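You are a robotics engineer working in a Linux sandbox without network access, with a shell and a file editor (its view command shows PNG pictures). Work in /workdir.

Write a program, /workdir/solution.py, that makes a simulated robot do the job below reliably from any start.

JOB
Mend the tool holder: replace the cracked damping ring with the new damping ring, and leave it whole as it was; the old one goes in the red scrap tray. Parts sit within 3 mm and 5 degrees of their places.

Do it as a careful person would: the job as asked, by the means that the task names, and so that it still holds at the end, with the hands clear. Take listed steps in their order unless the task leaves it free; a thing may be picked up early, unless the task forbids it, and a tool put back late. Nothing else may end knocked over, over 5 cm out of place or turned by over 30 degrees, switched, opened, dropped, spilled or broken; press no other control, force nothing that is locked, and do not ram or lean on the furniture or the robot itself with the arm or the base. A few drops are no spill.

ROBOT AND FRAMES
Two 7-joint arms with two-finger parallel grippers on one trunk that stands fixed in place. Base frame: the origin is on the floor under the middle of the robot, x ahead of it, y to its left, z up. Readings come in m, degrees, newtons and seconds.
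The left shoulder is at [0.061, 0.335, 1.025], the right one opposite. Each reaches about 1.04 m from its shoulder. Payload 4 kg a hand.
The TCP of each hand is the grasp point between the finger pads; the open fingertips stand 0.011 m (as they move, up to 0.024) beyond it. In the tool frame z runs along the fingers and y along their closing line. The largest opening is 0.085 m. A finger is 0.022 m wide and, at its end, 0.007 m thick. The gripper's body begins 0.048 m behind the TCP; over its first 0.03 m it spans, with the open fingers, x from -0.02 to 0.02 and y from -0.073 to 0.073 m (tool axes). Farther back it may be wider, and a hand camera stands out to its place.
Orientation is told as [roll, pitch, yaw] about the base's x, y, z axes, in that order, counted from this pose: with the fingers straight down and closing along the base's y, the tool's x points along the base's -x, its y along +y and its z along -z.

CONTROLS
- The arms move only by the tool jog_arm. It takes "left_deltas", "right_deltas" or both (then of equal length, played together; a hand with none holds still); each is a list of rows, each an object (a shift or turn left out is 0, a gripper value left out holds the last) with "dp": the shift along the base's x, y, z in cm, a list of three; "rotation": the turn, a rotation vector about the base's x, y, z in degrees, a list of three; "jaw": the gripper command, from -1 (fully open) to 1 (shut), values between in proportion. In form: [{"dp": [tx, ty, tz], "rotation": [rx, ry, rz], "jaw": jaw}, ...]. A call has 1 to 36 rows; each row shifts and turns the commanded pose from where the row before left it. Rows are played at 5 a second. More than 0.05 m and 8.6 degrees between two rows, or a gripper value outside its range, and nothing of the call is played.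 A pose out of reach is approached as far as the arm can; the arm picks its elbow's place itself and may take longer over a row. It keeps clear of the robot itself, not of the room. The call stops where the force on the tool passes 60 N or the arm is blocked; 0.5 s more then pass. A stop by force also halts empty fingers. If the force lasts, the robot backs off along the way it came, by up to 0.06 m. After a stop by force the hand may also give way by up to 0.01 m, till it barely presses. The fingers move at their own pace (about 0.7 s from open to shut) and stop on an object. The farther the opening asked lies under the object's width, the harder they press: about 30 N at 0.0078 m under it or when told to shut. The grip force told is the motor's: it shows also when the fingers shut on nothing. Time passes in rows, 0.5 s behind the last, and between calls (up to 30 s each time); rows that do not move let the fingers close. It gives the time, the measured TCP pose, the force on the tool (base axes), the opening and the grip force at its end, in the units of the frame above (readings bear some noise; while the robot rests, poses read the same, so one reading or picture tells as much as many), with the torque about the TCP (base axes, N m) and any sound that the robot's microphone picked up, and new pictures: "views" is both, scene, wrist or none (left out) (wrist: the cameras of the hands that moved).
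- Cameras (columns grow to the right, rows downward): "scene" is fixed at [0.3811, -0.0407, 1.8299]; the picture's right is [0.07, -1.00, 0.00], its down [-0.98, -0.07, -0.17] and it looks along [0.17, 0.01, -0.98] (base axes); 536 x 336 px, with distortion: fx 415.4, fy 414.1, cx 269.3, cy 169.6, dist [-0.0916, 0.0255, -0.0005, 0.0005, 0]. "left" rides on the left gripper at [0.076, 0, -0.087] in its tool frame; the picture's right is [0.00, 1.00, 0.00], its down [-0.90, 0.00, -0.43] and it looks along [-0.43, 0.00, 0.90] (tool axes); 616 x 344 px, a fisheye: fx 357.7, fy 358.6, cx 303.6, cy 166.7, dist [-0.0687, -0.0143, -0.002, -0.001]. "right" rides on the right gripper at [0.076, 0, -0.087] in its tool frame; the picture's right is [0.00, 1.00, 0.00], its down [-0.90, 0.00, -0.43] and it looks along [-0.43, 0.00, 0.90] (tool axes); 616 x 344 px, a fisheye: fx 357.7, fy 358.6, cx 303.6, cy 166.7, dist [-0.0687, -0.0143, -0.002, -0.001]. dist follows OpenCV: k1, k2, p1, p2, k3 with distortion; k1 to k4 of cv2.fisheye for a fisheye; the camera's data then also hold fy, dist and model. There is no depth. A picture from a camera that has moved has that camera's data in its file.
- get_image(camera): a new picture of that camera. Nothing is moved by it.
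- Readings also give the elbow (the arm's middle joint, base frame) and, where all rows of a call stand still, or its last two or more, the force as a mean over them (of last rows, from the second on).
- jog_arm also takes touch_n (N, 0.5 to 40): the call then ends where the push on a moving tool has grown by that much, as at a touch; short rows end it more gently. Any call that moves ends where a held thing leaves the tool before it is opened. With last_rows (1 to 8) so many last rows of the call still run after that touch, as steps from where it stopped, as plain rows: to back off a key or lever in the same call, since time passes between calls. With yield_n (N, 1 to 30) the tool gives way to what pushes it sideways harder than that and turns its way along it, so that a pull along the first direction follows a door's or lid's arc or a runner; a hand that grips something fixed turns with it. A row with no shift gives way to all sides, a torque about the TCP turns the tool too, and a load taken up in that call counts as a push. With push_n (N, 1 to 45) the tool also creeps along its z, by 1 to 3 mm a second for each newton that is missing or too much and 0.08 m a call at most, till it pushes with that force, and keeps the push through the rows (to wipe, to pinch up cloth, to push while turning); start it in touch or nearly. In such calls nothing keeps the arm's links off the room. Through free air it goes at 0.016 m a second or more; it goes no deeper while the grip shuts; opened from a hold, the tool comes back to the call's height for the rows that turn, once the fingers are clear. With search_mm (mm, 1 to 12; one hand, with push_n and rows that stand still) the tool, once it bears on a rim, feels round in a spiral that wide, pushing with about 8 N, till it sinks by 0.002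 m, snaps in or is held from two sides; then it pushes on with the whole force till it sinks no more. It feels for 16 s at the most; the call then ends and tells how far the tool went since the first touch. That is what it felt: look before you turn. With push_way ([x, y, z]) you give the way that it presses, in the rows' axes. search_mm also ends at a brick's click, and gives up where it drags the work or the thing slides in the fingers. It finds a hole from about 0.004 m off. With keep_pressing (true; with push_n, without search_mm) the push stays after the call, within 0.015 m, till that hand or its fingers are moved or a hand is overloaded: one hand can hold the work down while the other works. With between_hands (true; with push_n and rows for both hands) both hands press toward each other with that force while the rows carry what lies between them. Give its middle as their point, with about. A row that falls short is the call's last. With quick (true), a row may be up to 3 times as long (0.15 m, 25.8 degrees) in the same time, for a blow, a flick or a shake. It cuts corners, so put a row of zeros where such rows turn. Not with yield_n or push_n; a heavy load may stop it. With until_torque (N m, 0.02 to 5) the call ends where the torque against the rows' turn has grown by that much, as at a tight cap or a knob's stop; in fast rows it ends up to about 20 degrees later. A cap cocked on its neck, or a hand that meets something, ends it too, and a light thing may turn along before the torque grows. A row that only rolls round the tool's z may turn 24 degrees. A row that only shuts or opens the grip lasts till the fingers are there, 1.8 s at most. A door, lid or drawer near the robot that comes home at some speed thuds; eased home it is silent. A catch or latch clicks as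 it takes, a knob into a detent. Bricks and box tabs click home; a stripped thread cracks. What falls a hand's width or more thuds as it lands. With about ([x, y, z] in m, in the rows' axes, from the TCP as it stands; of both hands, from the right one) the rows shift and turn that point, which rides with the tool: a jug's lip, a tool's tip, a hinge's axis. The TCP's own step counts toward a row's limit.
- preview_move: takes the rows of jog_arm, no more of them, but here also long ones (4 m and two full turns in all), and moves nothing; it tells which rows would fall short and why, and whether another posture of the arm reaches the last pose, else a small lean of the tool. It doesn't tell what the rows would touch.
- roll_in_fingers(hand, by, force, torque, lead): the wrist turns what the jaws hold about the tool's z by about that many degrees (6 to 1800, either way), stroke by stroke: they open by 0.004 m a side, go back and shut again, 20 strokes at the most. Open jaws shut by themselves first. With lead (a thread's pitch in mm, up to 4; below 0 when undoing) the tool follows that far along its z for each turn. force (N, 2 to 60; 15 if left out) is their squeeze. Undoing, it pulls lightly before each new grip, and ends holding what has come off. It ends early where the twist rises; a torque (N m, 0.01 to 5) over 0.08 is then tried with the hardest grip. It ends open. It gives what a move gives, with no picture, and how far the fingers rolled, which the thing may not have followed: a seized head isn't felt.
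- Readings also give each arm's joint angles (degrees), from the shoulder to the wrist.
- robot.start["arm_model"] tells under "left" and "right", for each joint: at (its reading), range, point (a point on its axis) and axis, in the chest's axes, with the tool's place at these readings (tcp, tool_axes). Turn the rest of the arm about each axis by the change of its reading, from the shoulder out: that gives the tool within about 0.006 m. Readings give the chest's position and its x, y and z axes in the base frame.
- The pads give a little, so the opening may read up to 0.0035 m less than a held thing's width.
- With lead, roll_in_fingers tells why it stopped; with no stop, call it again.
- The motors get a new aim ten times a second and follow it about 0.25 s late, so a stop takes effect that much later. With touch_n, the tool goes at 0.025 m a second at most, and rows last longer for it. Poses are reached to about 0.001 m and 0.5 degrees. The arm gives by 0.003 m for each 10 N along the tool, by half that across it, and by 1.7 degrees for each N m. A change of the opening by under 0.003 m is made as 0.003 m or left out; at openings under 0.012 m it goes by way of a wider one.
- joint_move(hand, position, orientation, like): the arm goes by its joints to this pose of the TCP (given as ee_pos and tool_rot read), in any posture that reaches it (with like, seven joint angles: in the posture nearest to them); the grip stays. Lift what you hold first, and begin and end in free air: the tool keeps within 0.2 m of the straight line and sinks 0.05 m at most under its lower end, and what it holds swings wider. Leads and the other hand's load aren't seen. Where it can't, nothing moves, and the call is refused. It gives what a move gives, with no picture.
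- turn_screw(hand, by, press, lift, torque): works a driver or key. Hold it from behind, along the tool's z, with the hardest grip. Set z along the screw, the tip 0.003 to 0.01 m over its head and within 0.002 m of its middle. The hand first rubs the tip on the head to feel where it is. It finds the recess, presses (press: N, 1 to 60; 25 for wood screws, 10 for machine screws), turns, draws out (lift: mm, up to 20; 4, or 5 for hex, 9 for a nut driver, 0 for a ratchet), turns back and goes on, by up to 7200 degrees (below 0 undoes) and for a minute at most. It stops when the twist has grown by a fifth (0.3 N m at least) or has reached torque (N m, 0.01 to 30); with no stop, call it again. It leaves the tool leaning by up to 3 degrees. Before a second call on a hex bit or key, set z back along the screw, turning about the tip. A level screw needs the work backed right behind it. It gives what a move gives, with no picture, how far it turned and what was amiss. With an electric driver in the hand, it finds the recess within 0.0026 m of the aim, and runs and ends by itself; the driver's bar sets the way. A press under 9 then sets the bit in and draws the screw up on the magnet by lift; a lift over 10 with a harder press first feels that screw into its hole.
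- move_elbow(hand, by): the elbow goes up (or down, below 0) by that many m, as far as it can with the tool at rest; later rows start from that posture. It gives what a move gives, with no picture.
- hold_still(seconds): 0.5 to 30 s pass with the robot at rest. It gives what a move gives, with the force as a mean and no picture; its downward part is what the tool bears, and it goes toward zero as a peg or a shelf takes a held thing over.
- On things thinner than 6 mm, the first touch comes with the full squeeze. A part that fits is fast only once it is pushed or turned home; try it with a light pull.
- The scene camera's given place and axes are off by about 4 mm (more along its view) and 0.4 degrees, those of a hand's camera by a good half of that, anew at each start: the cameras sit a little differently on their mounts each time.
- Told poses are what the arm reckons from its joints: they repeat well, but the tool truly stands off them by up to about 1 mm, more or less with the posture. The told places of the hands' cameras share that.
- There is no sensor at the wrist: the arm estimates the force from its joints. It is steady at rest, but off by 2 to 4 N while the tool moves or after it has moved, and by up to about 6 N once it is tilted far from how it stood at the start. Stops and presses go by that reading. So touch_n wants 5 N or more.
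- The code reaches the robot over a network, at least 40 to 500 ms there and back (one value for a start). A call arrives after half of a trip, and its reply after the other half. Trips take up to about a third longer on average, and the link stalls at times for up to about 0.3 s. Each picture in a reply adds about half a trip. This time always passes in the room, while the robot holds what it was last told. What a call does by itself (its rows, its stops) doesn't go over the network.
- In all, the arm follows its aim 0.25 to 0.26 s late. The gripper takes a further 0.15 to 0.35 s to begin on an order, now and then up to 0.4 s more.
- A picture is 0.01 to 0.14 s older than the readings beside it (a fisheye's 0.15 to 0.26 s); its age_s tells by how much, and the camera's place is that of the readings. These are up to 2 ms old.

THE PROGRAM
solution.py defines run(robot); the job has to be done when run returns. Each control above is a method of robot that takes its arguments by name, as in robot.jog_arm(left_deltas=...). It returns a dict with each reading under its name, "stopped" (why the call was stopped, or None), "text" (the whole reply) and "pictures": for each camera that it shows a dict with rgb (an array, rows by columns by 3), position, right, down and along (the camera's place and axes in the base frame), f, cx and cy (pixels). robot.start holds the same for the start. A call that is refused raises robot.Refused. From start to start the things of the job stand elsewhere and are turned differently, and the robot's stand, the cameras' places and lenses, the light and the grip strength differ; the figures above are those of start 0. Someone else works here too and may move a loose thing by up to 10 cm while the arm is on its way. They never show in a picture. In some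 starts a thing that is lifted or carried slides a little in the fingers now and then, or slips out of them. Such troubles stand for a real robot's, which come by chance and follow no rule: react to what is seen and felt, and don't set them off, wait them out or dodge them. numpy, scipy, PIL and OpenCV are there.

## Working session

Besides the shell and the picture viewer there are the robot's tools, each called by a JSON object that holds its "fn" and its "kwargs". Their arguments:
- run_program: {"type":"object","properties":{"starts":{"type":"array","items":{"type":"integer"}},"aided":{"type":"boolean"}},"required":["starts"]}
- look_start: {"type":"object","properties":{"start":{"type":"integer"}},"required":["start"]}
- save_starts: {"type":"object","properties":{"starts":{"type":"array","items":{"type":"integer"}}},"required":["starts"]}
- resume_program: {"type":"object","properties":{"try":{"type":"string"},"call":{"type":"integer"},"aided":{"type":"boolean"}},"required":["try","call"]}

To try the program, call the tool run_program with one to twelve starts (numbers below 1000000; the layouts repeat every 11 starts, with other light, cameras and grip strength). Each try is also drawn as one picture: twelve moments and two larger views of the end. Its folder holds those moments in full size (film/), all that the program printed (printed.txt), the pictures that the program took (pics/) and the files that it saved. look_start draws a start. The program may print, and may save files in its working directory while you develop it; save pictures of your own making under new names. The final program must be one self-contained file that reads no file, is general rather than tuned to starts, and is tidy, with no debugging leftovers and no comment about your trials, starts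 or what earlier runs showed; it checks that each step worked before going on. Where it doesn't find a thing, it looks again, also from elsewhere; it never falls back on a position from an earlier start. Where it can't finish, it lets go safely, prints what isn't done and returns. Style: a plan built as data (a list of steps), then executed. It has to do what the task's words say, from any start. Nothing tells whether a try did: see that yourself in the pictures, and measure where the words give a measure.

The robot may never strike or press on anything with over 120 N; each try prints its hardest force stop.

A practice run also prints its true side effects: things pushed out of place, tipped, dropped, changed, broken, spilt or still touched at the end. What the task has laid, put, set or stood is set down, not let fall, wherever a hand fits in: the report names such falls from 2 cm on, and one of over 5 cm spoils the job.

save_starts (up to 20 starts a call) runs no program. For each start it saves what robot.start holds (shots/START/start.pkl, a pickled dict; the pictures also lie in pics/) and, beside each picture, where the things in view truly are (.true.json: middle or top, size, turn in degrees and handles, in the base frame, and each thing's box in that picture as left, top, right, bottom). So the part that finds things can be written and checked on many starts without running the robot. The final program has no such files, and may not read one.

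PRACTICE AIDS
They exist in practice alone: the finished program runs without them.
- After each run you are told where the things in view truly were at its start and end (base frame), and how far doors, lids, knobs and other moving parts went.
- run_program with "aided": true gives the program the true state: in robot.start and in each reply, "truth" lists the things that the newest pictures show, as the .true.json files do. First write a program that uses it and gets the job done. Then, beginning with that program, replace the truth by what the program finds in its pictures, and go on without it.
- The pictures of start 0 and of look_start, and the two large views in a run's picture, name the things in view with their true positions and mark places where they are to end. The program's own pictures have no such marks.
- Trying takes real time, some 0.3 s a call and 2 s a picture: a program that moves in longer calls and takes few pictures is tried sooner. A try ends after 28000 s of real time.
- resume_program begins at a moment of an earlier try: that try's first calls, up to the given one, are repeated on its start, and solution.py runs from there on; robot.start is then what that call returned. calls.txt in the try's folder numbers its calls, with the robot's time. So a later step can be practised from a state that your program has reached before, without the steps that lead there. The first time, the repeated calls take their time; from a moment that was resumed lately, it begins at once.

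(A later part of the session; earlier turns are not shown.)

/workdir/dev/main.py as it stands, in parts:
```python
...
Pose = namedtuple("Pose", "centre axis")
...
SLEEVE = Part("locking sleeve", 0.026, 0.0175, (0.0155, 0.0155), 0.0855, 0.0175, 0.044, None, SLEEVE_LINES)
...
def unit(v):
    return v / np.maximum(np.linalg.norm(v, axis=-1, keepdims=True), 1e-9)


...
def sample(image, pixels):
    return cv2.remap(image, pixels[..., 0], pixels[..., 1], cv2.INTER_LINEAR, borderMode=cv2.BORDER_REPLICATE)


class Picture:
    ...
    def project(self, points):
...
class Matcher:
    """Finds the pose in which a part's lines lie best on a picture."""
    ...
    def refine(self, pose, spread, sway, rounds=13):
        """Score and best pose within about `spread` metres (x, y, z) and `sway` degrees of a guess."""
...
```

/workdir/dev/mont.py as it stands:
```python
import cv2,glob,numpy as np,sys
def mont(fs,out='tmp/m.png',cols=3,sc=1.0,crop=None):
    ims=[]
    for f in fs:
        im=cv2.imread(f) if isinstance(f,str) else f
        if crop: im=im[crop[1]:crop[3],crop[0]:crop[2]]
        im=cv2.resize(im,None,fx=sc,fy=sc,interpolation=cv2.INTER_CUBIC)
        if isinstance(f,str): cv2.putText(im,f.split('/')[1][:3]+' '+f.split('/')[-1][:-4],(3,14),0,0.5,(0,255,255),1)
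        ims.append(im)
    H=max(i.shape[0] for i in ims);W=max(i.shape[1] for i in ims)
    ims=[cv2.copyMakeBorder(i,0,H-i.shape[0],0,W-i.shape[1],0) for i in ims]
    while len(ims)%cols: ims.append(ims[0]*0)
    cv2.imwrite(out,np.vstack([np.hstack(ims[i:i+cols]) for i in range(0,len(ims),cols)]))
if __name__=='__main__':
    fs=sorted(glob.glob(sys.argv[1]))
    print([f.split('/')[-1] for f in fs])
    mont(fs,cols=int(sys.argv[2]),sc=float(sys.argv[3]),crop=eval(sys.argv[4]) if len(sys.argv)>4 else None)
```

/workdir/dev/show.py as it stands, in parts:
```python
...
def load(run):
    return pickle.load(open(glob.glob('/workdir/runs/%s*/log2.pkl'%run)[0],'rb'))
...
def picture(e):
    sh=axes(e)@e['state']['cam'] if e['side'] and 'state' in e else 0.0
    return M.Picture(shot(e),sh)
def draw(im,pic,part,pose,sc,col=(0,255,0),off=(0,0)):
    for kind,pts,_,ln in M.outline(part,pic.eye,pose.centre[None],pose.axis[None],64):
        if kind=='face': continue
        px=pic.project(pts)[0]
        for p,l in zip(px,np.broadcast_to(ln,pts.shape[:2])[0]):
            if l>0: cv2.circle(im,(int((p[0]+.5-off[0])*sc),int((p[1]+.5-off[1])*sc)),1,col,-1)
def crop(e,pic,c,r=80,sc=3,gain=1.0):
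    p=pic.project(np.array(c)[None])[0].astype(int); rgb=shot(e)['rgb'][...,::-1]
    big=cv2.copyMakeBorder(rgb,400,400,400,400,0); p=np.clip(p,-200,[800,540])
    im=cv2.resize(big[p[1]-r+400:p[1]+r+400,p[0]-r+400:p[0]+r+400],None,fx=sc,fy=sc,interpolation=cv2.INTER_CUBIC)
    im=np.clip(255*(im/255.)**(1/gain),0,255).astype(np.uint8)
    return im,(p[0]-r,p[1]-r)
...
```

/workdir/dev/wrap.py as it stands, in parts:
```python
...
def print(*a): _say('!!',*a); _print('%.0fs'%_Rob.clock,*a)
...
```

{"fn": "run_program", "kwargs": {"starts": [0,2,3,4,5,6,7,8,9,10], "aided": true}}

```text
start 0: the program ran to its end; ended at 309 s after 173 calls; force stops 0; side effects: none; picture: runs/021_start0/film.png
truly, at the start (base frame, m): new damping ring middle [0.699, -0.165, 0.857], turned 135.0 degrees; locking sleeve middle [0.62, -0.06, 0.936], turned -90.0 degrees; dust cap middle [0.62, -0.06, 0.964], turned -90.0 degrees; cracked damping ring middle [0.62, -0.06, 0.912], turned -90.0 degrees; scrap tray top [0.56, 0.075, 0.854], turned -90.0 degrees; red scrap tray middle [0.56, 0.075, 0.861], turned -90.0 degrees
truly, at the end (base frame, m): new damping ring middle [0.62, -0.06, 0.912], turned 127.0 degrees; locking sleeve middle [0.62, -0.06, 0.936], turned -90.0 degrees; dust cap middle [0.62, -0.06, 0.964], turned -90.0 degrees; cracked damping ring middle [0.557, 0.074, 0.861], turned -92.0 degrees; scrap tray top [0.56, 0.075, 0.854], turned -90.0 degrees; red scrap tray middle [0.56, 0.075, 0.861], turned -90.0 degrees; face gear middle [0.655, -0.31, 0.857], turned -90.0 degrees
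truly, parts that move: ball bearing started in its seat slides from 0 (shut) to 6 (open) mm: 0 at the start, 0 to 0 on the way, 0 at the end; press ram slides from 0 (shut) to 32 (open) mm: 0 at the start, 0 to 0 on the way, 0 at the end; fuse test key slides from 0 (shut) to 2 (open) mm: -0 at the start, -0 to -0 on the way, -0 at the end; armature tester switch turns from -9 (shut) to 9 (open) degrees: -9 at the start, -9 to -9 on the way, -9 at the end
307s The holder is mended and the cracked ring is in the scrap tray.

start 2: the program ran to its end; ended at 236 s after 121 calls; force stops 0; side effects: none; picture: runs/021_start2/film.png
truly, at the start (base frame, m): new damping ring middle [0.545, -0.438, 0.857], turned -149.0 degrees; locking sleeve middle [0.431, -0.445, 0.936], turned -135.0 degrees; dust cap middle [0.431, -0.445, 0.964], turned -135.0 degrees; cracked damping ring middle [0.431, -0.445, 0.912], turned -135.0 degrees; scrap tray top [0.484, -0.307, 0.854], turned -135.0 degrees; face gear middle [0.279, -0.647, 0.857], turned -135.0 degrees; press ram middle [0.509, -0.82, 1.042], slid to 0.0 (shut 0.0, open 0.032); red scrap tray middle [0.484, -0.307, 0.861], turned -135.0 degrees; ball bearing started in its seat middle [0.336, -0.76, 0.872], slid to 0.0 (shut 0.0, open 0.006); motor end shield middle [0.336, -0.76, 0.86], turned -135.0 degrees; press lever middle [0.522, -0.903, 1.176], turned to -0.0 degrees (shut 0.0, open 140.0)
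truly, at the end (base frame, m): new damping ring middle [0.545, -0.438, 0.857], turned -149.0 degrees; locking sleeve middle [0.387, -0.563, 0.868], turned -135.0 degrees; dust cap middle [0.475, -0.563, 0.86], turned -135.0 degrees; cracked damping ring middle [0.431, -0.446, 0.912], turned -135.0 degrees; scrap tray top [0.484, -0.307, 0.854], turned -135.0 degrees; face gear middle [0.279, -0.647, 0.857], turned -135.0 degrees; ball bearing started in its seat middle [0.336, -0.76, 0.872], slid to 0.0 (shut 0.0, open 0.006); motor end shield middle [0.336, -0.76, 0.86], turned -135.0 degrees; red scrap tray middle [0.484, -0.307, 0.861], turned -135.0 degrees; press ram middle [0.509, -0.82, 1.042], slid to 0.0 (shut 0.0, open 0.032); scorched armature middle [0.085, -0.721, 0.871], turned -135.0 degrees; new armature middle [0.138, -0.774, 0.871], turned -135.0 degrees; grease brush middle [0.018, -0.682, 0.858], turned -135.0 degrees; fuse test key middle [0.188, -0.903, 0.88], slid to -0.0 (shut 0.0, open 0.002)
truly, parts that move: press ram slides from 0 (shut) to 32 (open) mm: 0 at the start, 0 to 0 on the way, 0 at the end; ball bearing started in its seat slides from 0 (shut) to 6 (open) mm: 0 at the start, 0 to 0 on the way, 0 at the end; press lever turns from 0 (shut) to 140 (open) degrees: -0 at the start, -0 to -0 on the way, -0 at the end; fuse test key slides from 0 (shut) to 2 (open) mm: -0 at the start, -0 to -0 on the way, -0 at the end; armature tester switch turns from -9 (shut) to 9 (open) degrees: -9 at the start, -9 to -9 on the way, -9 at the end
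142s   the locking sleeve has moved; trying again
153s   the locking sleeve has moved; trying again
164s   the locking sleeve has moved; trying again
175s   the locking sleeve has moved; trying again
186s   the locking sleeve has moved; trying again
198s   the locking sleeve has moved; trying again
209s   the locking sleeve has moved; trying again
220s   the locking sleeve has moved; trying again
232s   the locking sleeve has moved; trying again
232s Stopped: the locking sleeve isn't in its place after 10 tries. Not done: take off the locking sleeve; put the cracked ring in the scrap tray; fit the new ring; fit the locking sleeve; fit the dust cap; press the dust cap home; see that the cracked ring is still in the tray.

start 3: the program ran to its end; ended at 344 s after 171 calls; force stops 0; side effects: none; picture: runs/021_start3/film.png
truly, at the start (base frame, m): new damping ring middle [0.562, 0.015, 0.857], turned 50.0 degrees; locking sleeve middle [0.62, 0.14, 0.936], turned -90.0 degrees; dust cap middle [0.62, 0.14, 0.964], turned -90.0 degrees; scrap tray top [0.56, 0.275, 0.854], turned -90.0 degrees; red scrap tray middle [0.56, 0.275, 0.861], turned -90.0 degrees; face gear middle [0.655, -0.11, 0.857], turned -90.0 degrees; grease brush middle [0.495, -0.32, 0.858], turned -90.0 degrees; scorched armature middle [0.57, -0.3, 0.871], turned -90.0 degrees; new armature middle [0.645, -0.3, 0.871], turned -90.0 degrees
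truly, at the end (base frame, m): new damping ring middle [0.62, 0.14, 0.912], turned 53.0 degrees; locking sleeve middle [0.62, 0.14, 0.936], turned -90.0 degrees; dust cap middle [0.62, 0.14, 0.964], turned -91.0 degrees; cracked damping ring middle [0.556, 0.271, 0.861], turned -112.0 degrees; scrap tray top [0.56, 0.275, 0.854], turned -90.0 degrees; red scrap tray middle [0.56, 0.275, 0.861], turned -90.0 degrees
truly, parts that move: ball bearing started in its seat slides from 0 (shut) to 6 (open) mm: 0 at the start, 0 to 0 on the way, 0 at the end; press ram slides from 0 (shut) to 32 (open) mm: 0 at the start, 0 to 0 on the way, 0 at the end; press lever turns from 0 (shut) to 140 (open) degrees: -0 at the start, -0 to -0 on the way, -0 at the end
342s The holder is mended and the cracked ring is in the scrap tray.

start 4: the program ran to its end; ended at 322 s after 162 calls; force stops 0; side effects: none; picture: runs/021_start4/film.png
truly, at the start (base frame, m): new damping ring middle [0.492, -0.173, 0.857], turned -20.0 degrees; locking sleeve middle [0.57, -0.06, 0.936], turned -90.0 degrees; dust cap middle [0.57, -0.06, 0.964], turned -90.0 degrees; cracked damping ring middle [0.57, -0.06, 0.912], turned -90.0 degrees; scrap tray top [0.51, 0.075, 0.854], turned -90.0 degrees; red scrap tray middle [0.51, 0.075, 0.861], turned -90.0 degrees; face gear middle [0.605, -0.31, 0.857], turned -90.0 degrees
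truly, at the end (base frame, m): new damping ring middle [0.57, -0.06, 0.912], turned -20.0 degrees; locking sleeve middle [0.57, -0.06, 0.936], turned -90.0 degrees; dust cap middle [0.57, -0.06, 0.964], turned -90.0 degrees; cracked damping ring middle [0.508, 0.074, 0.861], turned -94.0 degrees; scrap tray top [0.51, 0.075, 0.854], turned -90.0 degrees; red scrap tray middle [0.51, 0.075, 0.861], turned -90.0 degrees; face gear middle [0.605, -0.31, 0.857], turned -90.0 degrees
truly, parts that move: ball bearing started in its seat slides from 0 (shut) to 6 (open) mm: 0 at the start, 0 to 0 on the way, 0 at the end; press ram slides from 0 (shut) to 32 (open) mm: 0 at the start, 0 to 0 on the way, 0 at the end; fuse test key slides from 0 (shut) to 2 (open) mm: -0 at the start, -0 to -0 on the way, -0 at the end; armature tester switch turns from -9 (shut) to 9 (open) degrees: -9 at the start, -9 to -9 on the way, -9 at the end
320s The holder is mended and the cracked ring is in the scrap tray.

start 5: the program ran to its end; ended at 318 s after 178 calls; force stops 0; side effects: none; picture: runs/021_start5/film.png
truly, at the start (base frame, m): new damping ring middle [0.555, -0.215, 0.857], turned -128.0 degrees; locking sleeve middle [0.62, -0.06, 0.936], turned -90.0 degrees; dust cap middle [0.62, -0.06, 0.964], turned -90.0 degrees; scrap tray top [0.56, 0.075, 0.854], turned -90.0 degrees; red scrap tray middle [0.56, 0.075, 0.861], turned -90.0 degrees; face gear middle [0.655, -0.31, 0.857], turned -90.0 degrees; grease brush middle [0.495, -0.52, 0.858], turned -90.0 degrees; scorched armature middle [0.57, -0.5, 0.871], turned -90.0 degrees; new armature middle [0.645, -0.5, 0.871], turned -90.0 degrees
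truly, at the end (base frame, m): new damping ring middle [0.62, -0.06, 0.912], turned -143.0 degrees; locking sleeve middle [0.62, -0.06, 0.936], turned -96.0 degrees; dust cap middle [0.62, -0.06, 0.964], turned -89.0 degrees; cracked damping ring middle [0.559, 0.071, 0.861], turned -92.0 degrees; scrap tray top [0.56, 0.075, 0.854], turned -90.0 degrees; red scrap tray middle [0.56, 0.075, 0.861], turned -90.0 degrees; face gear middle [0.655, -0.31, 0.857], turned -90.0 degrees
truly, parts that move: ball bearing started in its seat slides from 0 (shut) to 6 (open) mm: 0 at the start, 0 to 0 on the way, 0 at the end; press ram slides from 0 (shut) to 32 (open) mm: 0 at the start, 0 to 0 on the way, 0 at the end; fuse test key slides from 0 (shut) to 2 (open) mm: -0 at the start, -0 to -0 on the way, -0 at the end; armature tester switch turns from -9 (shut) to 9 (open) degrees: -9 at the start, -9 to -9 on the way, -9 at the end
140s   the cracked ring slipped out; trying again
316s The holder is mended and the cracked ring is in the scrap tray.

start 6: the program ran to its end; ended at 359 s after 172 calls; force stops 0; side effects: none; picture: runs/021_start6/film.png
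truly, at the start (base frame, m): new damping ring middle [0.658, 0.04, 0.857], turned 140.0 degrees; locking sleeve middle [0.67, 0.14, 0.936], turned -90.0 degrees; dust cap middle [0.67, 0.14, 0.964], turned -90.0 degrees; cracked damping ring middle [0.67, 0.14, 0.912], turned -90.0 degrees; scrap tray top [0.61, 0.275, 0.854], turned -90.0 degrees; red scrap tray middle [0.61, 0.275, 0.861], turned -90.0 degrees; grease brush middle [0.545, -0.32, 0.858], turned -90.0 degrees; scorched armature middle [0.62, -0.3, 0.871], turned -90.0 degrees; face gear middle [0.705, -0.11, 0.857], turned -90.0 degrees
truly, at the end (base frame, m): new damping ring middle [0.67, 0.14, 0.912], turned -173.0 degrees; locking sleeve middle [0.67, 0.14, 0.936], turned -90.0 degrees; dust cap middle [0.67, 0.14, 0.964], turned -92.0 degrees; cracked damping ring middle [0.604, 0.271, 0.861], turned -91.0 degrees; scrap tray top [0.61, 0.275, 0.854], turned -90.0 degrees; red scrap tray middle [0.61, 0.275, 0.861], turned -90.0 degrees
truly, parts that move: ball bearing started in its seat slides from 0 (shut) to 6 (open) mm: 0 at the start, 0 to 0 on the way, 0 at the end; press ram slides from 0 (shut) to 32 (open) mm: 0 at the start, 0 to 0 on the way, 0 at the end; hammer armature turns from 0 (shut) to 360 (open) degrees: -0 at the start, -0 to -0 on the way, -0 at the end; crank gear in the case turns from 0 (shut) to 360 (open) degrees: -0 at the start, -0 to -0 on the way, -0 at the end; fuse test key slides from 0 (shut) to 2 (open) mm: -0 at the start, -0 to -0 on the way, -0 at the end
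356s The holder is mended and the cracked ring is in the scrap tray.

start 7: the program ran to its end; ended at 298 s after 165 calls; force stops 0; side effects: none; picture: runs/021_start7/film.png
truly, at the start (base frame, m): new damping ring middle [0.589, -0.018, 0.857], turned 131.0 degrees; locking sleeve middle [0.62, 0.09, 0.936], turned -90.0 degrees; dust cap middle [0.62, 0.09, 0.964], turned -90.0 degrees; cracked damping ring middle [0.62, 0.09, 0.912], turned -90.0 degrees; scrap tray top [0.56, 0.225, 0.854], turned -90.0 degrees; face gear middle [0.655, -0.16, 0.857], turned -90.0 degrees; scorched armature middle [0.57, -0.35, 0.871], turned -90.0 degrees; grease brush middle [0.495, -0.37, 0.858], turned -90.0 degrees; new armature middle [0.645, -0.35, 0.871], turned -90.0 degrees; ball bearing started in its seat middle [0.775, -0.2, 0.872], slid to 0.0 (shut 0.0, open 0.006); motor end shield middle [0.775, -0.2, 0.86], turned -90.0 degrees; red scrap tray middle [0.56, 0.225, 0.861], turned -90.0 degrees
truly, at the end (base frame, m): new damping ring middle [0.62, 0.09, 0.912], turned 163.0 degrees; locking sleeve middle [0.62, 0.09, 0.936], turned -90.0 degrees; dust cap middle [0.62, 0.09, 0.964], turned -93.0 degrees; cracked damping ring middle [0.558, 0.221, 0.861], turned -90.0 degrees; scrap tray top [0.56, 0.225, 0.854], turned -90.0 degrees; red scrap tray middle [0.56, 0.225, 0.861], turned -90.0 degrees; grease brush middle [0.495, -0.37, 0.858], turned -90.0 degrees
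truly, parts that move: ball bearing started in its seat slides from 0 (shut) to 6 (open) mm: 0 at the start, 0 to 0 on the way, 0 at the end; press ram slides from 0 (shut) to 32 (open) mm: 0 at the start, 0 to 0 on the way, 0 at the end; crank gear in the case turns from 0 (shut) to 360 (open) degrees: -0 at the start, -0 to -0 on the way, -0 at the end; hammer armature turns from 0 (shut) to 360 (open) degrees: -0 at the start, -0 to -0 on the way, -0 at the end
296s The holder is mended and the cracked ring is in the scrap tray.

start 8: the program ran to its end; ended at 290 s after 160 calls; force stops 0; side effects: none; picture: runs/021_start8/film.png
truly, at the start (base frame, m): new damping ring middle [0.434, -0.528, 0.857], turned -119.0 degrees; locking sleeve middle [0.537, -0.481, 0.936], turned -135.0 degrees; dust cap middle [0.537, -0.481, 0.964], turned -135.0 degrees; cracked damping ring middle [0.537, -0.481, 0.912], turned -135.0 degrees; scrap tray top [0.59, -0.343, 0.854], turned -135.0 degrees; red scrap tray middle [0.59, -0.343, 0.861], turned -135.0 degrees; face gear middle [0.385, -0.682, 0.857], turned -135.0 degrees
truly, at the end (base frame, m): new damping ring middle [0.537, -0.481, 0.912], turned -119.0 degrees; locking sleeve middle [0.537, -0.481, 0.936], turned -135.0 degrees; dust cap middle [0.537, -0.481, 0.964], turned -135.0 degrees; cracked damping ring middle [0.586, -0.346, 0.861], turned -137.0 degrees; scrap tray top [0.59, -0.343, 0.854], turned -135.0 degrees; red scrap tray middle [0.59, -0.343, 0.861], turned -135.0 degrees; face gear middle [0.385, -0.682, 0.857], turned -135.0 degrees
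truly, parts that move: ball bearing started in its seat slides from 0 (shut) to 6 (open) mm: 0 at the start, 0 to 0 on the way, 0 at the end; press ram slides from 0 (shut) to 32 (open) mm: 0 at the start, 0 to 0 on the way, 0 at the end; fuse test key slides from 0 (shut) to 2 (open) mm: -0 at the start, -0 to -0 on the way, -0 at the end; armature tester switch turns from -9 (shut) to 9 (open) degrees: -9 at the start, -9 to -9 on the way, -9 at the end
288s The holder is mended and the cracked ring is in the scrap tray.

start 9: the program ran to its end; ended at 183 s after 94 calls; force stops 0; side effects: holder sleeve is still touched; picture: runs/021_start9/film.png
truly, at the start (base frame, m): new damping ring middle [0.611, -0.006, 0.857], turned -88.0 degrees; locking sleeve middle [0.62, 0.09, 0.936], turned -90.0 degrees; dust cap middle [0.62, 0.09, 0.964], turned -90.0 degrees; cracked damping ring middle [0.62, 0.09, 0.912], turned -90.0 degrees; scrap tray top [0.56, 0.225, 0.854], turned -90.0 degrees; red scrap tray middle [0.56, 0.225, 0.861], turned -90.0 degrees; face gear middle [0.655, -0.16, 0.857], turned -90.0 degrees; scorched armature middle [0.57, -0.35, 0.871], turned -90.0 degrees; grease brush middle [0.495, -0.37, 0.858], turned -90.0 degrees; new armature middle [0.645, -0.35, 0.871], turned -90.0 degrees; ball bearing started in its seat middle [0.775, -0.2, 0.872], slid to 0.0 (shut 0.0, open 0.006); motor end shield middle [0.775, -0.2, 0.86], turned -90.0 degrees
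truly, at the end (base frame, m): new damping ring middle [0.611, -0.006, 0.857], turned -88.0 degrees; locking sleeve middle [0.479, 0.337, 1.053], turned -63.0 degrees; dust cap middle [0.701, 0.2, 0.86], turned -90.0 degrees; cracked damping ring middle [0.62, 0.09, 0.912], turned -90.0 degrees; scrap tray top [0.56, 0.225, 0.854], turned -90.0 degrees; red scrap tray middle [0.56, 0.225, 0.861], turned -90.0 degrees; grease brush middle [0.495, -0.37, 0.858], turned -90.0 degrees
truly, parts that move: ball bearing started in its seat slides from 0 (shut) to 6 (open) mm: 0 at the start, 0 to 0 on the way, 0 at the end; press ram slides from 0 (shut) to 32 (open) mm: 0 at the start, 0 to 0 on the way, 0 at the end; crank gear in the case turns from 0 (shut) to 360 (open) degrees: -0 at the start, -0 to -0 on the way, -0 at the end; hammer armature turns from 0 (shut) to 360 (open) degrees: -0 at the start, -0 to -0 on the way, -0 at the end
146s   a pose is out of reach; trying again
150s   a pose is out of reach; trying again
153s   a pose is out of reach; trying again
157s   a pose is out of reach; trying again
161s   a pose is out of reach; trying again
165s   a pose is out of reach; trying again
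168s   a pose is out of reach; trying again
171s   a pose is out of reach; trying again
174s   a pose is out of reach; trying again
174s Stopped: the locking sleeve isn't in its place after 10 tries. Not done: take off the locking sleeve; put the cracked ring in the scrap tray; fit the new ring; fit the locking sleeve; fit the dust cap; press the dust cap home; see that the cracked ring is still in the tray.
177s   a pose is out of reach
181s   a pose is out of reach

start 10: the program ran to its end; ended at 123 s after 62 calls; force stops 0; side effects: holder sleeve is still touched; picture: runs/021_start10/film.png
truly, at the start (base frame, m): new damping ring middle [0.485, -0.112, 0.857], turned -103.0 degrees; locking sleeve middle [0.62, 0.04, 0.936], turned -90.0 degrees; dust cap middle [0.62, 0.04, 0.964], turned -90.0 degrees; cracked damping ring middle [0.62, 0.04, 0.912], turned -90.0 degrees; scrap tray top [0.56, 0.175, 0.854], turned -90.0 degrees; red scrap tray middle [0.56, 0.175, 0.861], turned -90.0 degrees
truly, at the end (base frame, m): new damping ring middle [0.485, -0.112, 0.857], turned -103.0 degrees; locking sleeve middle [0.549, 0.078, 1.052], turned -89.0 degrees; dust cap middle [0.577, -0.063, 0.86], turned -90.0 degrees; cracked damping ring middle [0.62, 0.04, 0.912], turned -90.0 degrees; scrap tray top [0.56, 0.175, 0.854], turned -90.0 degrees; red scrap tray middle [0.56, 0.175, 0.861], turned -90.0 degrees; face gear middle [0.655, -0.21, 0.857], turned -90.0 degrees; grease brush middle [0.495, -0.42, 0.858], turned -90.0 degrees; ball bearing started in its seat middle [0.775, -0.25, 0.872], slid to 0.0 (shut 0.0, open 0.006)
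truly, parts that move: ball bearing started in its seat slides from 0 (shut) to 6 (open) mm: 0 at the start, 0 to 0 on the way, 0 at the end; press ram slides from 0 (shut) to 32 (open) mm: 0 at the start, 0 to 0 on the way, 0 at the end; fuse test key slides from 0 (shut) to 2 (open) mm: -0 at the start, -0 to -0 on the way, -0 at the end
99s   no pose is within reach; trying again
101s   no pose is within reach; trying again
103s   no pose is within reach; trying again
105s   no pose is within reach; trying again
107s   no pose is within reach; trying again
108s   no pose is within reach; trying again
110s   no pose is within reach; trying again
112s   no pose is within reach; trying again
114s   no pose is within reach; trying again
116s   no pose is within reach; trying again
116s Stopped: the locking sleeve isn't in its place after 10 tries. Not done: take off the locking sleeve; put the cracked ring in the scrap tray; fit the new ring; fit the locking sleeve; fit the dust cap; press the dust cap home; see that the cracked ring is still in the tray.
118s   no pose is within reach
120s   no pose is within reach
```

```bash
cd /workdir && cat > dev/lg.sh <<'E'
# usage: lg.sh run from to  (call numbers)
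awk -v a=$2 -v b=$3 '{n=$1+0; if($3=="jog"||$3=="joi"||$3=="hol")c=n} c>=a&&c<=b' /workdir/runs/$1/log.txt | sed 's/  */ /g;s/\[ /[/g;s/\. / /g;s/\.\]/]/g;s/-0 /0 /g;s/ jog//;s/the force on the tool changed by as much/TOUCH/;'"s/{'views': 'wrist'}/V/;s/'touch_n': /t/" | cut -c1-150
E
sh dev/lg.sh 021_start2 55 75; echo; sh dev/lg.sh 021_start9 45 78; echo;  sh dev/lg.sh 021_start10 46 54
```

```text
 55 122.0 [387.6 -562.6 885.9] [0 0 164] F [-2 2 3] w 51.5 gf 41.8 {t6} 
 T locking sleeve [0.387, -0.563, 0.868] yaw -135.0 tilt 0
 56 123.4 [387.4 -562.6 884.8] [0 0 164] F [0 0 2] w 68.8 gf 0.1 
 57 125.8 [387.7 -562.1 1002.8] [0 0 164] F [0 -1 1] w 68.8 gf 0.0 
 58 127.1 [387.1 -562.9 1002.5] [0 0 164] F [0 -1 1] w 68.8 gf 0.0 
 59 128.4 [387.1 -562.8 1002.5] [0 0 164] F [0 -1 1] w 68.8 gf 0.0 V 
 REC locking sleeve [0.96, 1.22, 1.22, 0.88, 0.71, -0.17] [384.4 -563.1 874.4] tilt 20 dir -10 ERR [-2.6 -0.1 6.4] ttilt 0
== take locking sleeve
 60 137.5 [387.1 -562.8 1002.5] [0 0 164] F [0 -1 1] w 68.8 gf 0.0 
 61 138.7 [380.8 -562.3 1001.8] [0 0 169] F [0 0 -0] w 68.8 gf 0.0 
 62 140.5 [380.2 -562 940.2] [0 0 169] F [0 0 1] w 68.8 gf 0.1 
 63 141.7 [380.3 -562.1 940.5] [0 0 169] F [0 0 1] w 68.8 gf 0.1 V 
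 REC locking sleeve [0.69] None
!! the locking sleeve has moved; trying again
 64 144.0 [380.1 -561.8 1002.1] [0 0 169] F [1 0 -2] w 68.8 gf 0.0 
 65 145.3 [384.9 -563.5 1002.1] [0 0 164] F [-1 0 -0] w 68.8 gf 0.1 
 66 146.6 [384.8 -563.5 1002.1] [0 0 164] F [-1 1 -0] w 68.8 gf 0.1 V 
 REC locking sleeve [1.19] [384.6 -563.7 874.1] tilt 20 dir -7 ERR [-2.4 -0.7 6.1] ttilt 0
== take locking sleeve
 67 148.3 [384.8 -563.5 1002.1] [0 0 164] F [-1 0 -0] w 68.8 gf 0.1 
 68 149.7 [380.7 -563.4 1002.4] [0 0 173] F [1 2 -1] w 68.8 gf 0.1 
 69 151.6 [380.5 -563.2 939.8] [0 0 173] F [-1 0 1] w 68.8 gf 0.0 
 70 152.8 [380.5 -563.2 940 ] [0 0 173] F [-1 0 1] w 68.8 gf 0.1 V 
 REC locking sleeve [0.64] None
!! the locking sleeve has moved; trying again
 71 155.1 [380.9 -563.3 1001.6] [0 0 173] F [0 0 -2] w 68.8 gf 0.0 
 72 156.7 [384 -563.9 1002.4] [0 0 163] F [0 2 0] w 68.8 gf 0.1 
 73 157.9 [384 -563.9 1002.4] [0 0 163] F [-1 2 0] w 68.8 gf 0.1 V 
 REC locking sleeve [1.22] [384.6 -563.6 874.1] tilt 20 dir -9 ERR [-2.4 -0.6 6.1] ttilt 0
== take locking sleeve
 74 159.6 [384 -563.9 1002.4] [0 0 163] F [-1 2 0] w 68.8 gf 0.2 
 75 160.8 [380.8 -562.9 1002.1] [0 0 171] F [2 1 2] w 68.8 gf 0.0 

 45 94.2 [619.5 91.1 953.4] [0 0 156] F [0 0 2] w 70.8 gf 0.0 {t9} 
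 46 96.1 [619.3 90.4 953.7] [0 0 156] F [0 0 3] w 52.1 gf 39.7 
 47 97.5 [619.3 90.4 953.7] [0 0 156] F [0 0 3] w 52.1 gf 40.2 
 48 98.9 [619.4 90.5 964.8] [0 0 156] F [0 -1 -3] w 52.1 gf 40.4 
 T locking sleeve [0.62, 0.09, 0.946] yaw -90.0 tilt 0
 49 100.3 [619.3 90.2 1014.7] [0 0 156] F [0 0 -1] w 52.1 gf 40.4 
 T locking sleeve [0.62, 0.09, 0.996] yaw -90.0 tilt 0
 50 101.3 [619.5 90.5 1014.2] [0 0 156] F [0 0 -1] w 52.1 gf 39.8 V 
 HELD locking sleeve [2.09, 2.07] [0.2 0 17.1] lean 0 [619.7 90.4 997.1] tilt 1 dir 154 ERR [-0.3 0.4 1.1] ttilt 0
 51 104.7 [687.3 288.7 1015 ] [0 0 156] F [1 -1 -1] w 52.1 gf 39.7 
 T locking sleeve [0.688, 0.289, 0.997] yaw -90.0 tilt 1
 52 105.7 [687.3 288.2 1014.3] [0 0 156] F [1 -1 -2] w 52.1 gf 39.7 V 
 HELD locking sleeve [2.05, 2.05] [0.1 0 17 ] lean 0 [687.5 288.2 997.3] tilt 1 dir -160 ERR [-0.5 0.2 1.3] ttilt 0
 53 107.5 [687.4 287.5 1013.6] [0 0 156] F [1 -1 -0] w 52.1 gf 39.6 
 54 109.5 [687.1 287.7 903.6] [0 0 156] F [1 1 0] w 52.1 gf 40.2 
 T locking sleeve [0.688, 0.288, 0.885] yaw -89.0 tilt 0
 55 111.1 [687.1 287.7 885.7] [0 0 156] F [0 0 2] w 52.1 gf 40.0 {t6} 
 T locking sleeve [0.688, 0.288, 0.868] yaw -89.0 tilt 0
 56 112.3 [687.2 287.6 884.6] [0 0 156] F [0 0 2] w 68.0 gf 0.0 
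 57 114.5 [687.3 287.2 1002.4] [0 0 156] F [-1 0 -1] w 68.0 gf 0.1 
 58 115.7 [687.7 288.7 1002.3] [0 0 156] F [0 0 -0] w 68.0 gf 0.1 
 59 116.6 [687.7 288.6 1002.2] [0 0 156] F [0 0 -0] w 68.0 gf 0.1 V 
 REC locking sleeve [0.96, 1.2, 1.21, 1.19, 1.2, 0.7] [684.4 291.1 874.5] tilt 160 dir 150 ERR [-3.6 3.1 6.5] ttilt 0
== take locking sleeve
 60 124.5 [687.7 288.6 1002.3] [0 0 156] F [0 0 -0] w 70.8 gf 0.0 
 61 126.5 [671.9 297.5 1003.1] [0 35 150] F [0 -1 -0] w 70.8 gf 0.0 
 62 128.0 [673.4 297.7 934.3] [0 35 150] F [1 -1 0] w 70.8 gf 0.0 
 63 129.0 [673.6 297.7 934.8] [0 35 150] F [1 -1 0] w 70.8 gf 0.1 V 
 REC locking sleeve [1.5, 1.5] [687 288.8 868.5] tilt 180 dir 0 ERR [-1 0.8 0.5] ttilt 0
 64 130.9 [675.1 295.2 934.7] [0 35 150] F [0 0 0] w 70.8 gf 0.1 
 65 133.9 [675.7 295.2 877.7] [0 35 150] F [1 -1 1] w 70.8 gf 0.0 {t9} 
 66 135.8 [675.5 295.1 878.2] [0 35 149] F [1 -1 1] w 51.2 gf 39.7 
 67 137.2 [675.5 295.1 878.2] [0 35 149] F [1 -1 1] w 51.2 gf 39.9 
 68 138.6 [675 295.7 890.4] [0 35 150] F [2 -1 -3] w 51.2 gf 39.5 
 T locking sleeve [0.688, 0.288, 0.88] yaw -89.0 tilt 0
 69 140.8 [675.1 295.8 1006.6] [0 35 150] F [2 -1 -2] w 51.2 gf 39.5 
 T locking sleeve [0.688, 0.289, 0.996] yaw -89.0 tilt 0
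 70 141.8 [675.2 295.7 1006.1] [0 35 150] F [1 -1 -2] w 51.2 gf 40.2 V 
 HELD locking sleeve [0.31, 0.3] [5.1 -0.5 15.5] lean -145 [686.7 289.5 996.4] tilt 180 dir 149 ERR [-1.3 1.5 1.4] ttilt 0
 71 146.0 [566.1 334 1006.2] [0 -30 154] F [1 -1 -1] w 51.2 gf 39.7 SHORT
 T locking sleeve [0.563, 0.335, 0.988] yaw -102.0 tilt 65
!! a pose is out of reach; trying again
 72 147.0 [566.1 334.1 1006.3] [0 -30 154] F [1 -1 -1] w 51.2 gf 39.6 V 
 HELD locking sleeve [-0.31, -0.46] [5.1 -0.5 15.5] lean -145 [563.4 335.9 990.3] tilt 115 dir 154 ERR [0.4 -0.1 2.3] ttilt 65
 73 149.7 [566.3 334 1017.2] [0 -30 154] F [0 -1 -2] w 51.2 gf 39.4 SHORT
 T locking sleeve [0.563, 0.336, 0.999] yaw -101.0 tilt 65
!! a pose is out of reach; trying again
 74 150.7 [566.3 334.2 1016.9] [0 -30 154] F [0 -1 -2] w 51.2 gf 38.8 V 
 HELD locking sleeve [-0.27, -0.1] [5.1 -0.5 15.5] lean -145 [563.7 336.1 1000.9] tilt 115 dir 154 ERR [0.7 0.1 1.9] ttilt 65
 75 153.1 [566 334.2 1020.1] [0 -29 154] F [1 -1 -2] w 51.2 gf 39.0 SHORT
 T locking sleeve [0.563, 0.336, 1.002] yaw -101.0 tilt 65
!! a pose is out of reach; trying again
 76 154.1 [566 334.2 1020 ] [0 -29 154] F [1 -1 -2] w 51.2 gf 40.3 V 
 HELD locking sleeve [-0.28, -0.13] [5.1 -0.5 15.5] lean -145 [563.4 336.1 1004 ] tilt 115 dir 154 ERR [0.4 0.1 2 ] ttilt 65
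 77 156.4 [565.9 334 1024.7] [0 -29 154] F [0 0 -2] w 51.2 gf 40.0 
 T locking sleeve [0.563, 0.336, 1.006] yaw -101.0 tilt 64
 78 157.2 [565.1 334.3 1023.7] [0 -29 154] F [0 0 -1] w 51.2 gf 39.3 SHORT
!! a pose is out of reach; trying again

 46 93.8 [618.6 40.6 953.5] [0 0 152] F [-2 -1 1] w 51.6 gf 26.8 
 47 95.2 [618.6 40.6 953.5] [0 0 152] F [-2 -1 1] w 51.6 gf 26.9 
 48 96.5 [618.3 40.4 965.8] [0 0 152] F [-1 -1 -3] w 51.6 gf 26.2 
 T locking sleeve [0.62, 0.04, 0.948] yaw -90.0 tilt 0
 49 97.9 [618.1 40.6 1013.4] [0 0 152] F [0 -1 -3] w 51.6 gf 26.4 
 T locking sleeve [0.62, 0.041, 0.995] yaw -90.0 tilt 0
 50 98.9 [618.3 40.5 1013.4] [0 0 152] F [0 -1 -2] w 51.6 gf 26.5 V 
 HELD locking sleeve [1.89, 1.87] [0.5 0 17.9] lean 0 [618.7 40.3 995.5] tilt 1 dir -91 ERR [-1.3 -0.7 0.5] ttilt 0
!! no pose is within reach; trying again
 51 100.8 [618.3 40.5 1013.4] [0 0 152] F [0 -1 -2] w 51.6 gf 26.2 V 
 HELD locking sleeve [1.87, 1.87] [0.4 0 18 ] lean 0 [618.7 40.3 995.4] tilt 1 dir -88 ERR [-1.3 -0.7 0.4] ttilt 0
!! no pose is within reach; trying again
 52 102.9 [618.3 40.5 1013.4] [0 0 152] F [0 -1 -2] w 51.6 gf 27.0 V 
 HELD locking sleeve [1.88, 1.88] [0.4 0 18 ] lean 0 [618.7 40.3 995.4] tilt 1 dir -89 ERR [-1.3 -0.7 0.4] ttilt 0
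!! no pose is within reach; trying again
 53 104.8 [618.3 40.5 1013.4] [0 0 152] F [0 -1 -2] w 51.6 gf 26.1 V 
 HELD locking sleeve [1.86, 1.86] [0.8 0 17.7] lean 0 [619 40.1 995.7] tilt 1 dir -148 ERR [-1 -0.9 0.7] ttilt 0
!! no pose is within reach; trying again
 54 106.7 [618.3 40.5 1013.4] [0 0 152] F [0 -1 -2] w 51.6 gf 26.5 V 
 HELD locking sleeve [1.89, 1.89] [0.4 0 18 ] lean 0 [618.7 40.3 995.4] tilt 1 dir -81 ERR [-1.3 -0.7 0.4] ttilt 0
!! no pose is within reach; trying again
```

```bash
cd /workdir && cat > tmp/a.py <<'E'
import sys; sys.path.insert(0,'dev')
from show import *
ims=[]
for run,n in (('021_start2',59),('021_start2',63),('021_start9',59),('021_start9',63),('020',59),('020',128)):
    L=load(run)
    e=[e for e in L if e['n']==n][0]; pic=picture(e); st=e['state']
    c=np.array(e['T']['locking sleeve']['centre'])
    r=int(0.04/np.linalg.norm(c-pic.eye)*358)
    a,off=crop(e,pic,c,r,220/r,1.5); b=a.copy(); draw(b,pic,M.SLEEVE,M.Pose(c,M.UP),220/r,off=off)
    ims+=[a,b]
mont(ims,cols=4)
E
python3 tmp/a.py
```

```text
(no output)
```

View /workdir/tmp/m.png

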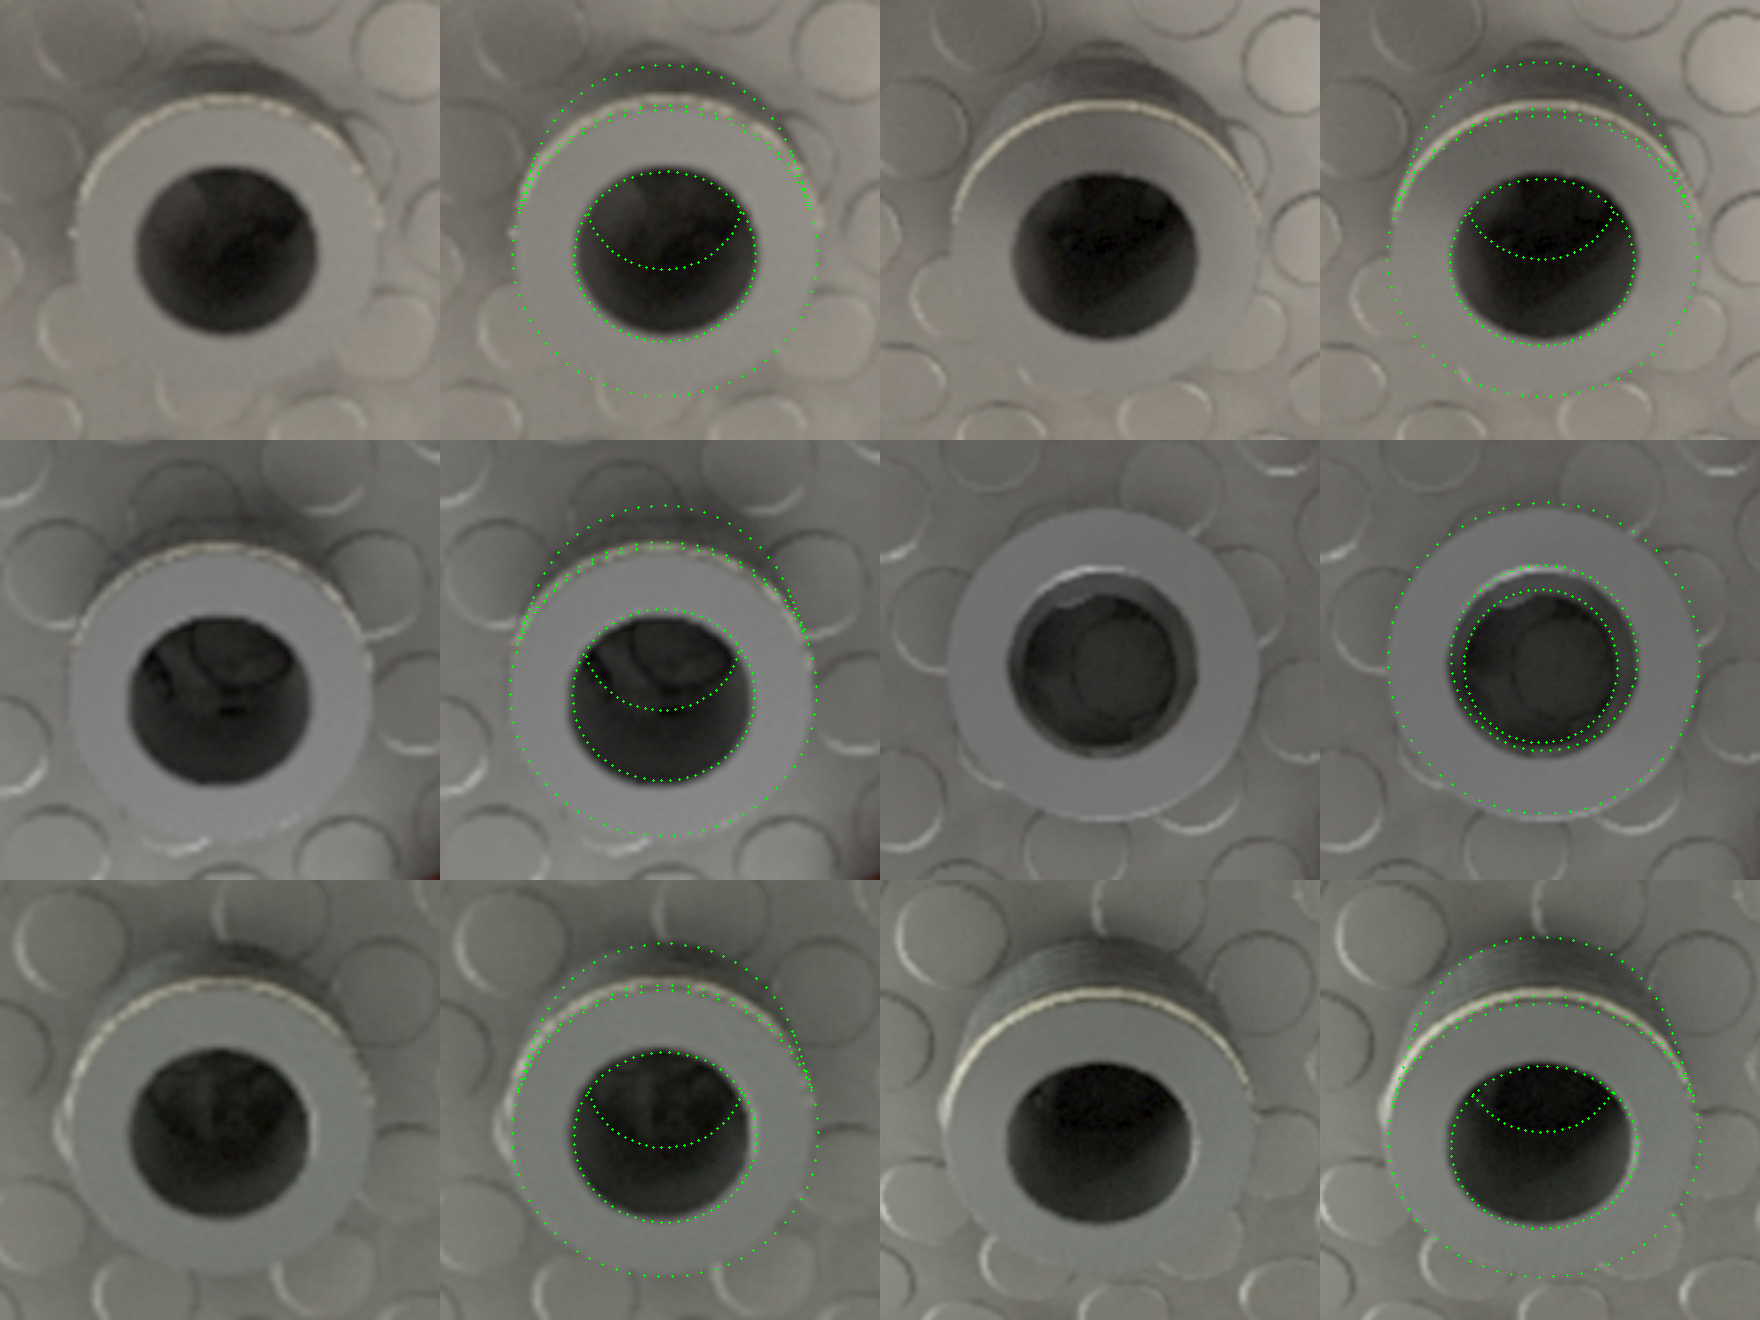

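```bash
cd /workdir && cat > tmp/a.py <<'E'
import sys; sys.path.insert(0,'dev')
from show import *
import glob,os
MM=1e-3
# profiles through the sleeve: brightness & chroma along the side wall (height) and radially on the top face
rows=[];rad=[]
for d in sorted(glob.glob('runs/02[01]_*')):
    L=load(os.path.basename(d))
    for e in L:
        if e['tag']=='rec' and e['part']=='locking sleeve' and e['T']['locking sleeve']['centre'][2]<0.87 and abs(e['r'][e['side']+'_tool_rot'][1])<3:
            pic=picture(e); c=np.array(e['T']['locking sleeve']['centre']); c[2]=0.8675
            if np.linalg.norm(c-pic.eye)>0.2: continue
            m=M.Matcher(M.SLEEVE._replace(lines=((15.3,17.5,'hole',1.5),)),pic); s,p=m.refine(M.Pose(c,M.UP),np.array([1,1,0])*2*MM,0); c=p.centre
            t=M.unit((pic.eye-c)*[1,1,0]); a=np.cross(M.UP,t); an=np.radians(np.arange(-40,41,4))
            R=np.cos(an)[:,None]*t+np.sin(an)[:,None]*a
            hs=np.arange(6,22,1.0)*MM
            P=c+hs[:,None,None]*M.UP+0.026*R[None]
            v=M.sample(pic.layers,pic.project(P)).mean(1); rows.append(np.c_[v[:,0]-v[0,0],v[:,1]+v[:,2]])
            an=np.radians(np.arange(0,360,6)); R=np.cos(an)[:,None]*t+np.sin(an)[:,None]*a
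            rs=np.arange(13,18,0.5)*MM
            rad.append(M.sample(pic.layers,pic.project(c+0.0175*M.UP+rs[:,None,None]*R[None])).mean(1)[:,0])
np.set_printoptions(precision=2,suppress=True,linewidth=200)
print(hs*1000)
for r in rows[:12]: print(r[:,0])
print('chroma'); print(np.mean(rows,0)[:,1])
print(rs*1000); print(np.mean(rad,0))
E
python3 tmp/a.py
```

```text
[ 6.  7.  8.  9. 10. 11. 12. 13. 14. 15. 16. 17. 18. 19. 20. 21.]
[0.   0.01 0.03 0.05 0.07 0.15 0.31 0.52 0.68 0.76 0.73 0.59 0.43 0.37 0.37 0.39]
[0.   0.01 0.02 0.01 0.01 0.08 0.26 0.52 0.71 0.77 0.68 0.49 0.31 0.26 0.27 0.28]
[0.   0.01 0.03 0.06 0.13 0.24 0.38 0.52 0.62 0.67 0.64 0.57 0.46 0.37 0.31 0.28]
[0.   0.01 0.03 0.07 0.14 0.25 0.4  0.53 0.62 0.65 0.62 0.52 0.41 0.3  0.25 0.23]
[0.   0.01 0.03 0.06 0.14 0.26 0.4  0.54 0.64 0.67 0.64 0.55 0.45 0.35 0.29 0.27]
[0.   0.01 0.02 0.05 0.11 0.22 0.36 0.49 0.6  0.64 0.63 0.55 0.44 0.34 0.28 0.25]
[0.   0.01 0.03 0.06 0.14 0.26 0.41 0.55 0.63 0.66 0.62 0.54 0.42 0.33 0.27 0.25]
[0.   0.02 0.03 0.08 0.16 0.29 0.42 0.55 0.62 0.65 0.61 0.52 0.41 0.31 0.26 0.24]
[0.   0.02 0.04 0.08 0.16 0.27 0.41 0.55 0.64 0.67 0.65 0.56 0.45 0.35 0.29 0.26]
[0.   0.01 0.03 0.07 0.14 0.25 0.39 0.52 0.6  0.62 0.59 0.5  0.39 0.3  0.26 0.25]
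[0.   0.02 0.04 0.08 0.15 0.26 0.39 0.52 0.61 0.64 0.61 0.53 0.43 0.33 0.27 0.25]
[ 0.    0.02  0.01 -0.01  0.02  0.2   0.46  0.69  0.79  0.72  0.5   0.3   0.25  0.32  0.4   0.45]
chroma
[-0.03 -0.02 -0.01  0.01  0.04  0.06  0.07  0.07  0.07  0.06  0.06  0.06  0.04  0.02 -0.01 -0.02]
[13.  13.5 14.  14.5 15.  15.5 16.  16.5 17.  17.5]
[-1.33 -1.3  -1.28 -1.17 -0.87 -0.49 -0.21 -0.09 -0.07 -0.07]
```

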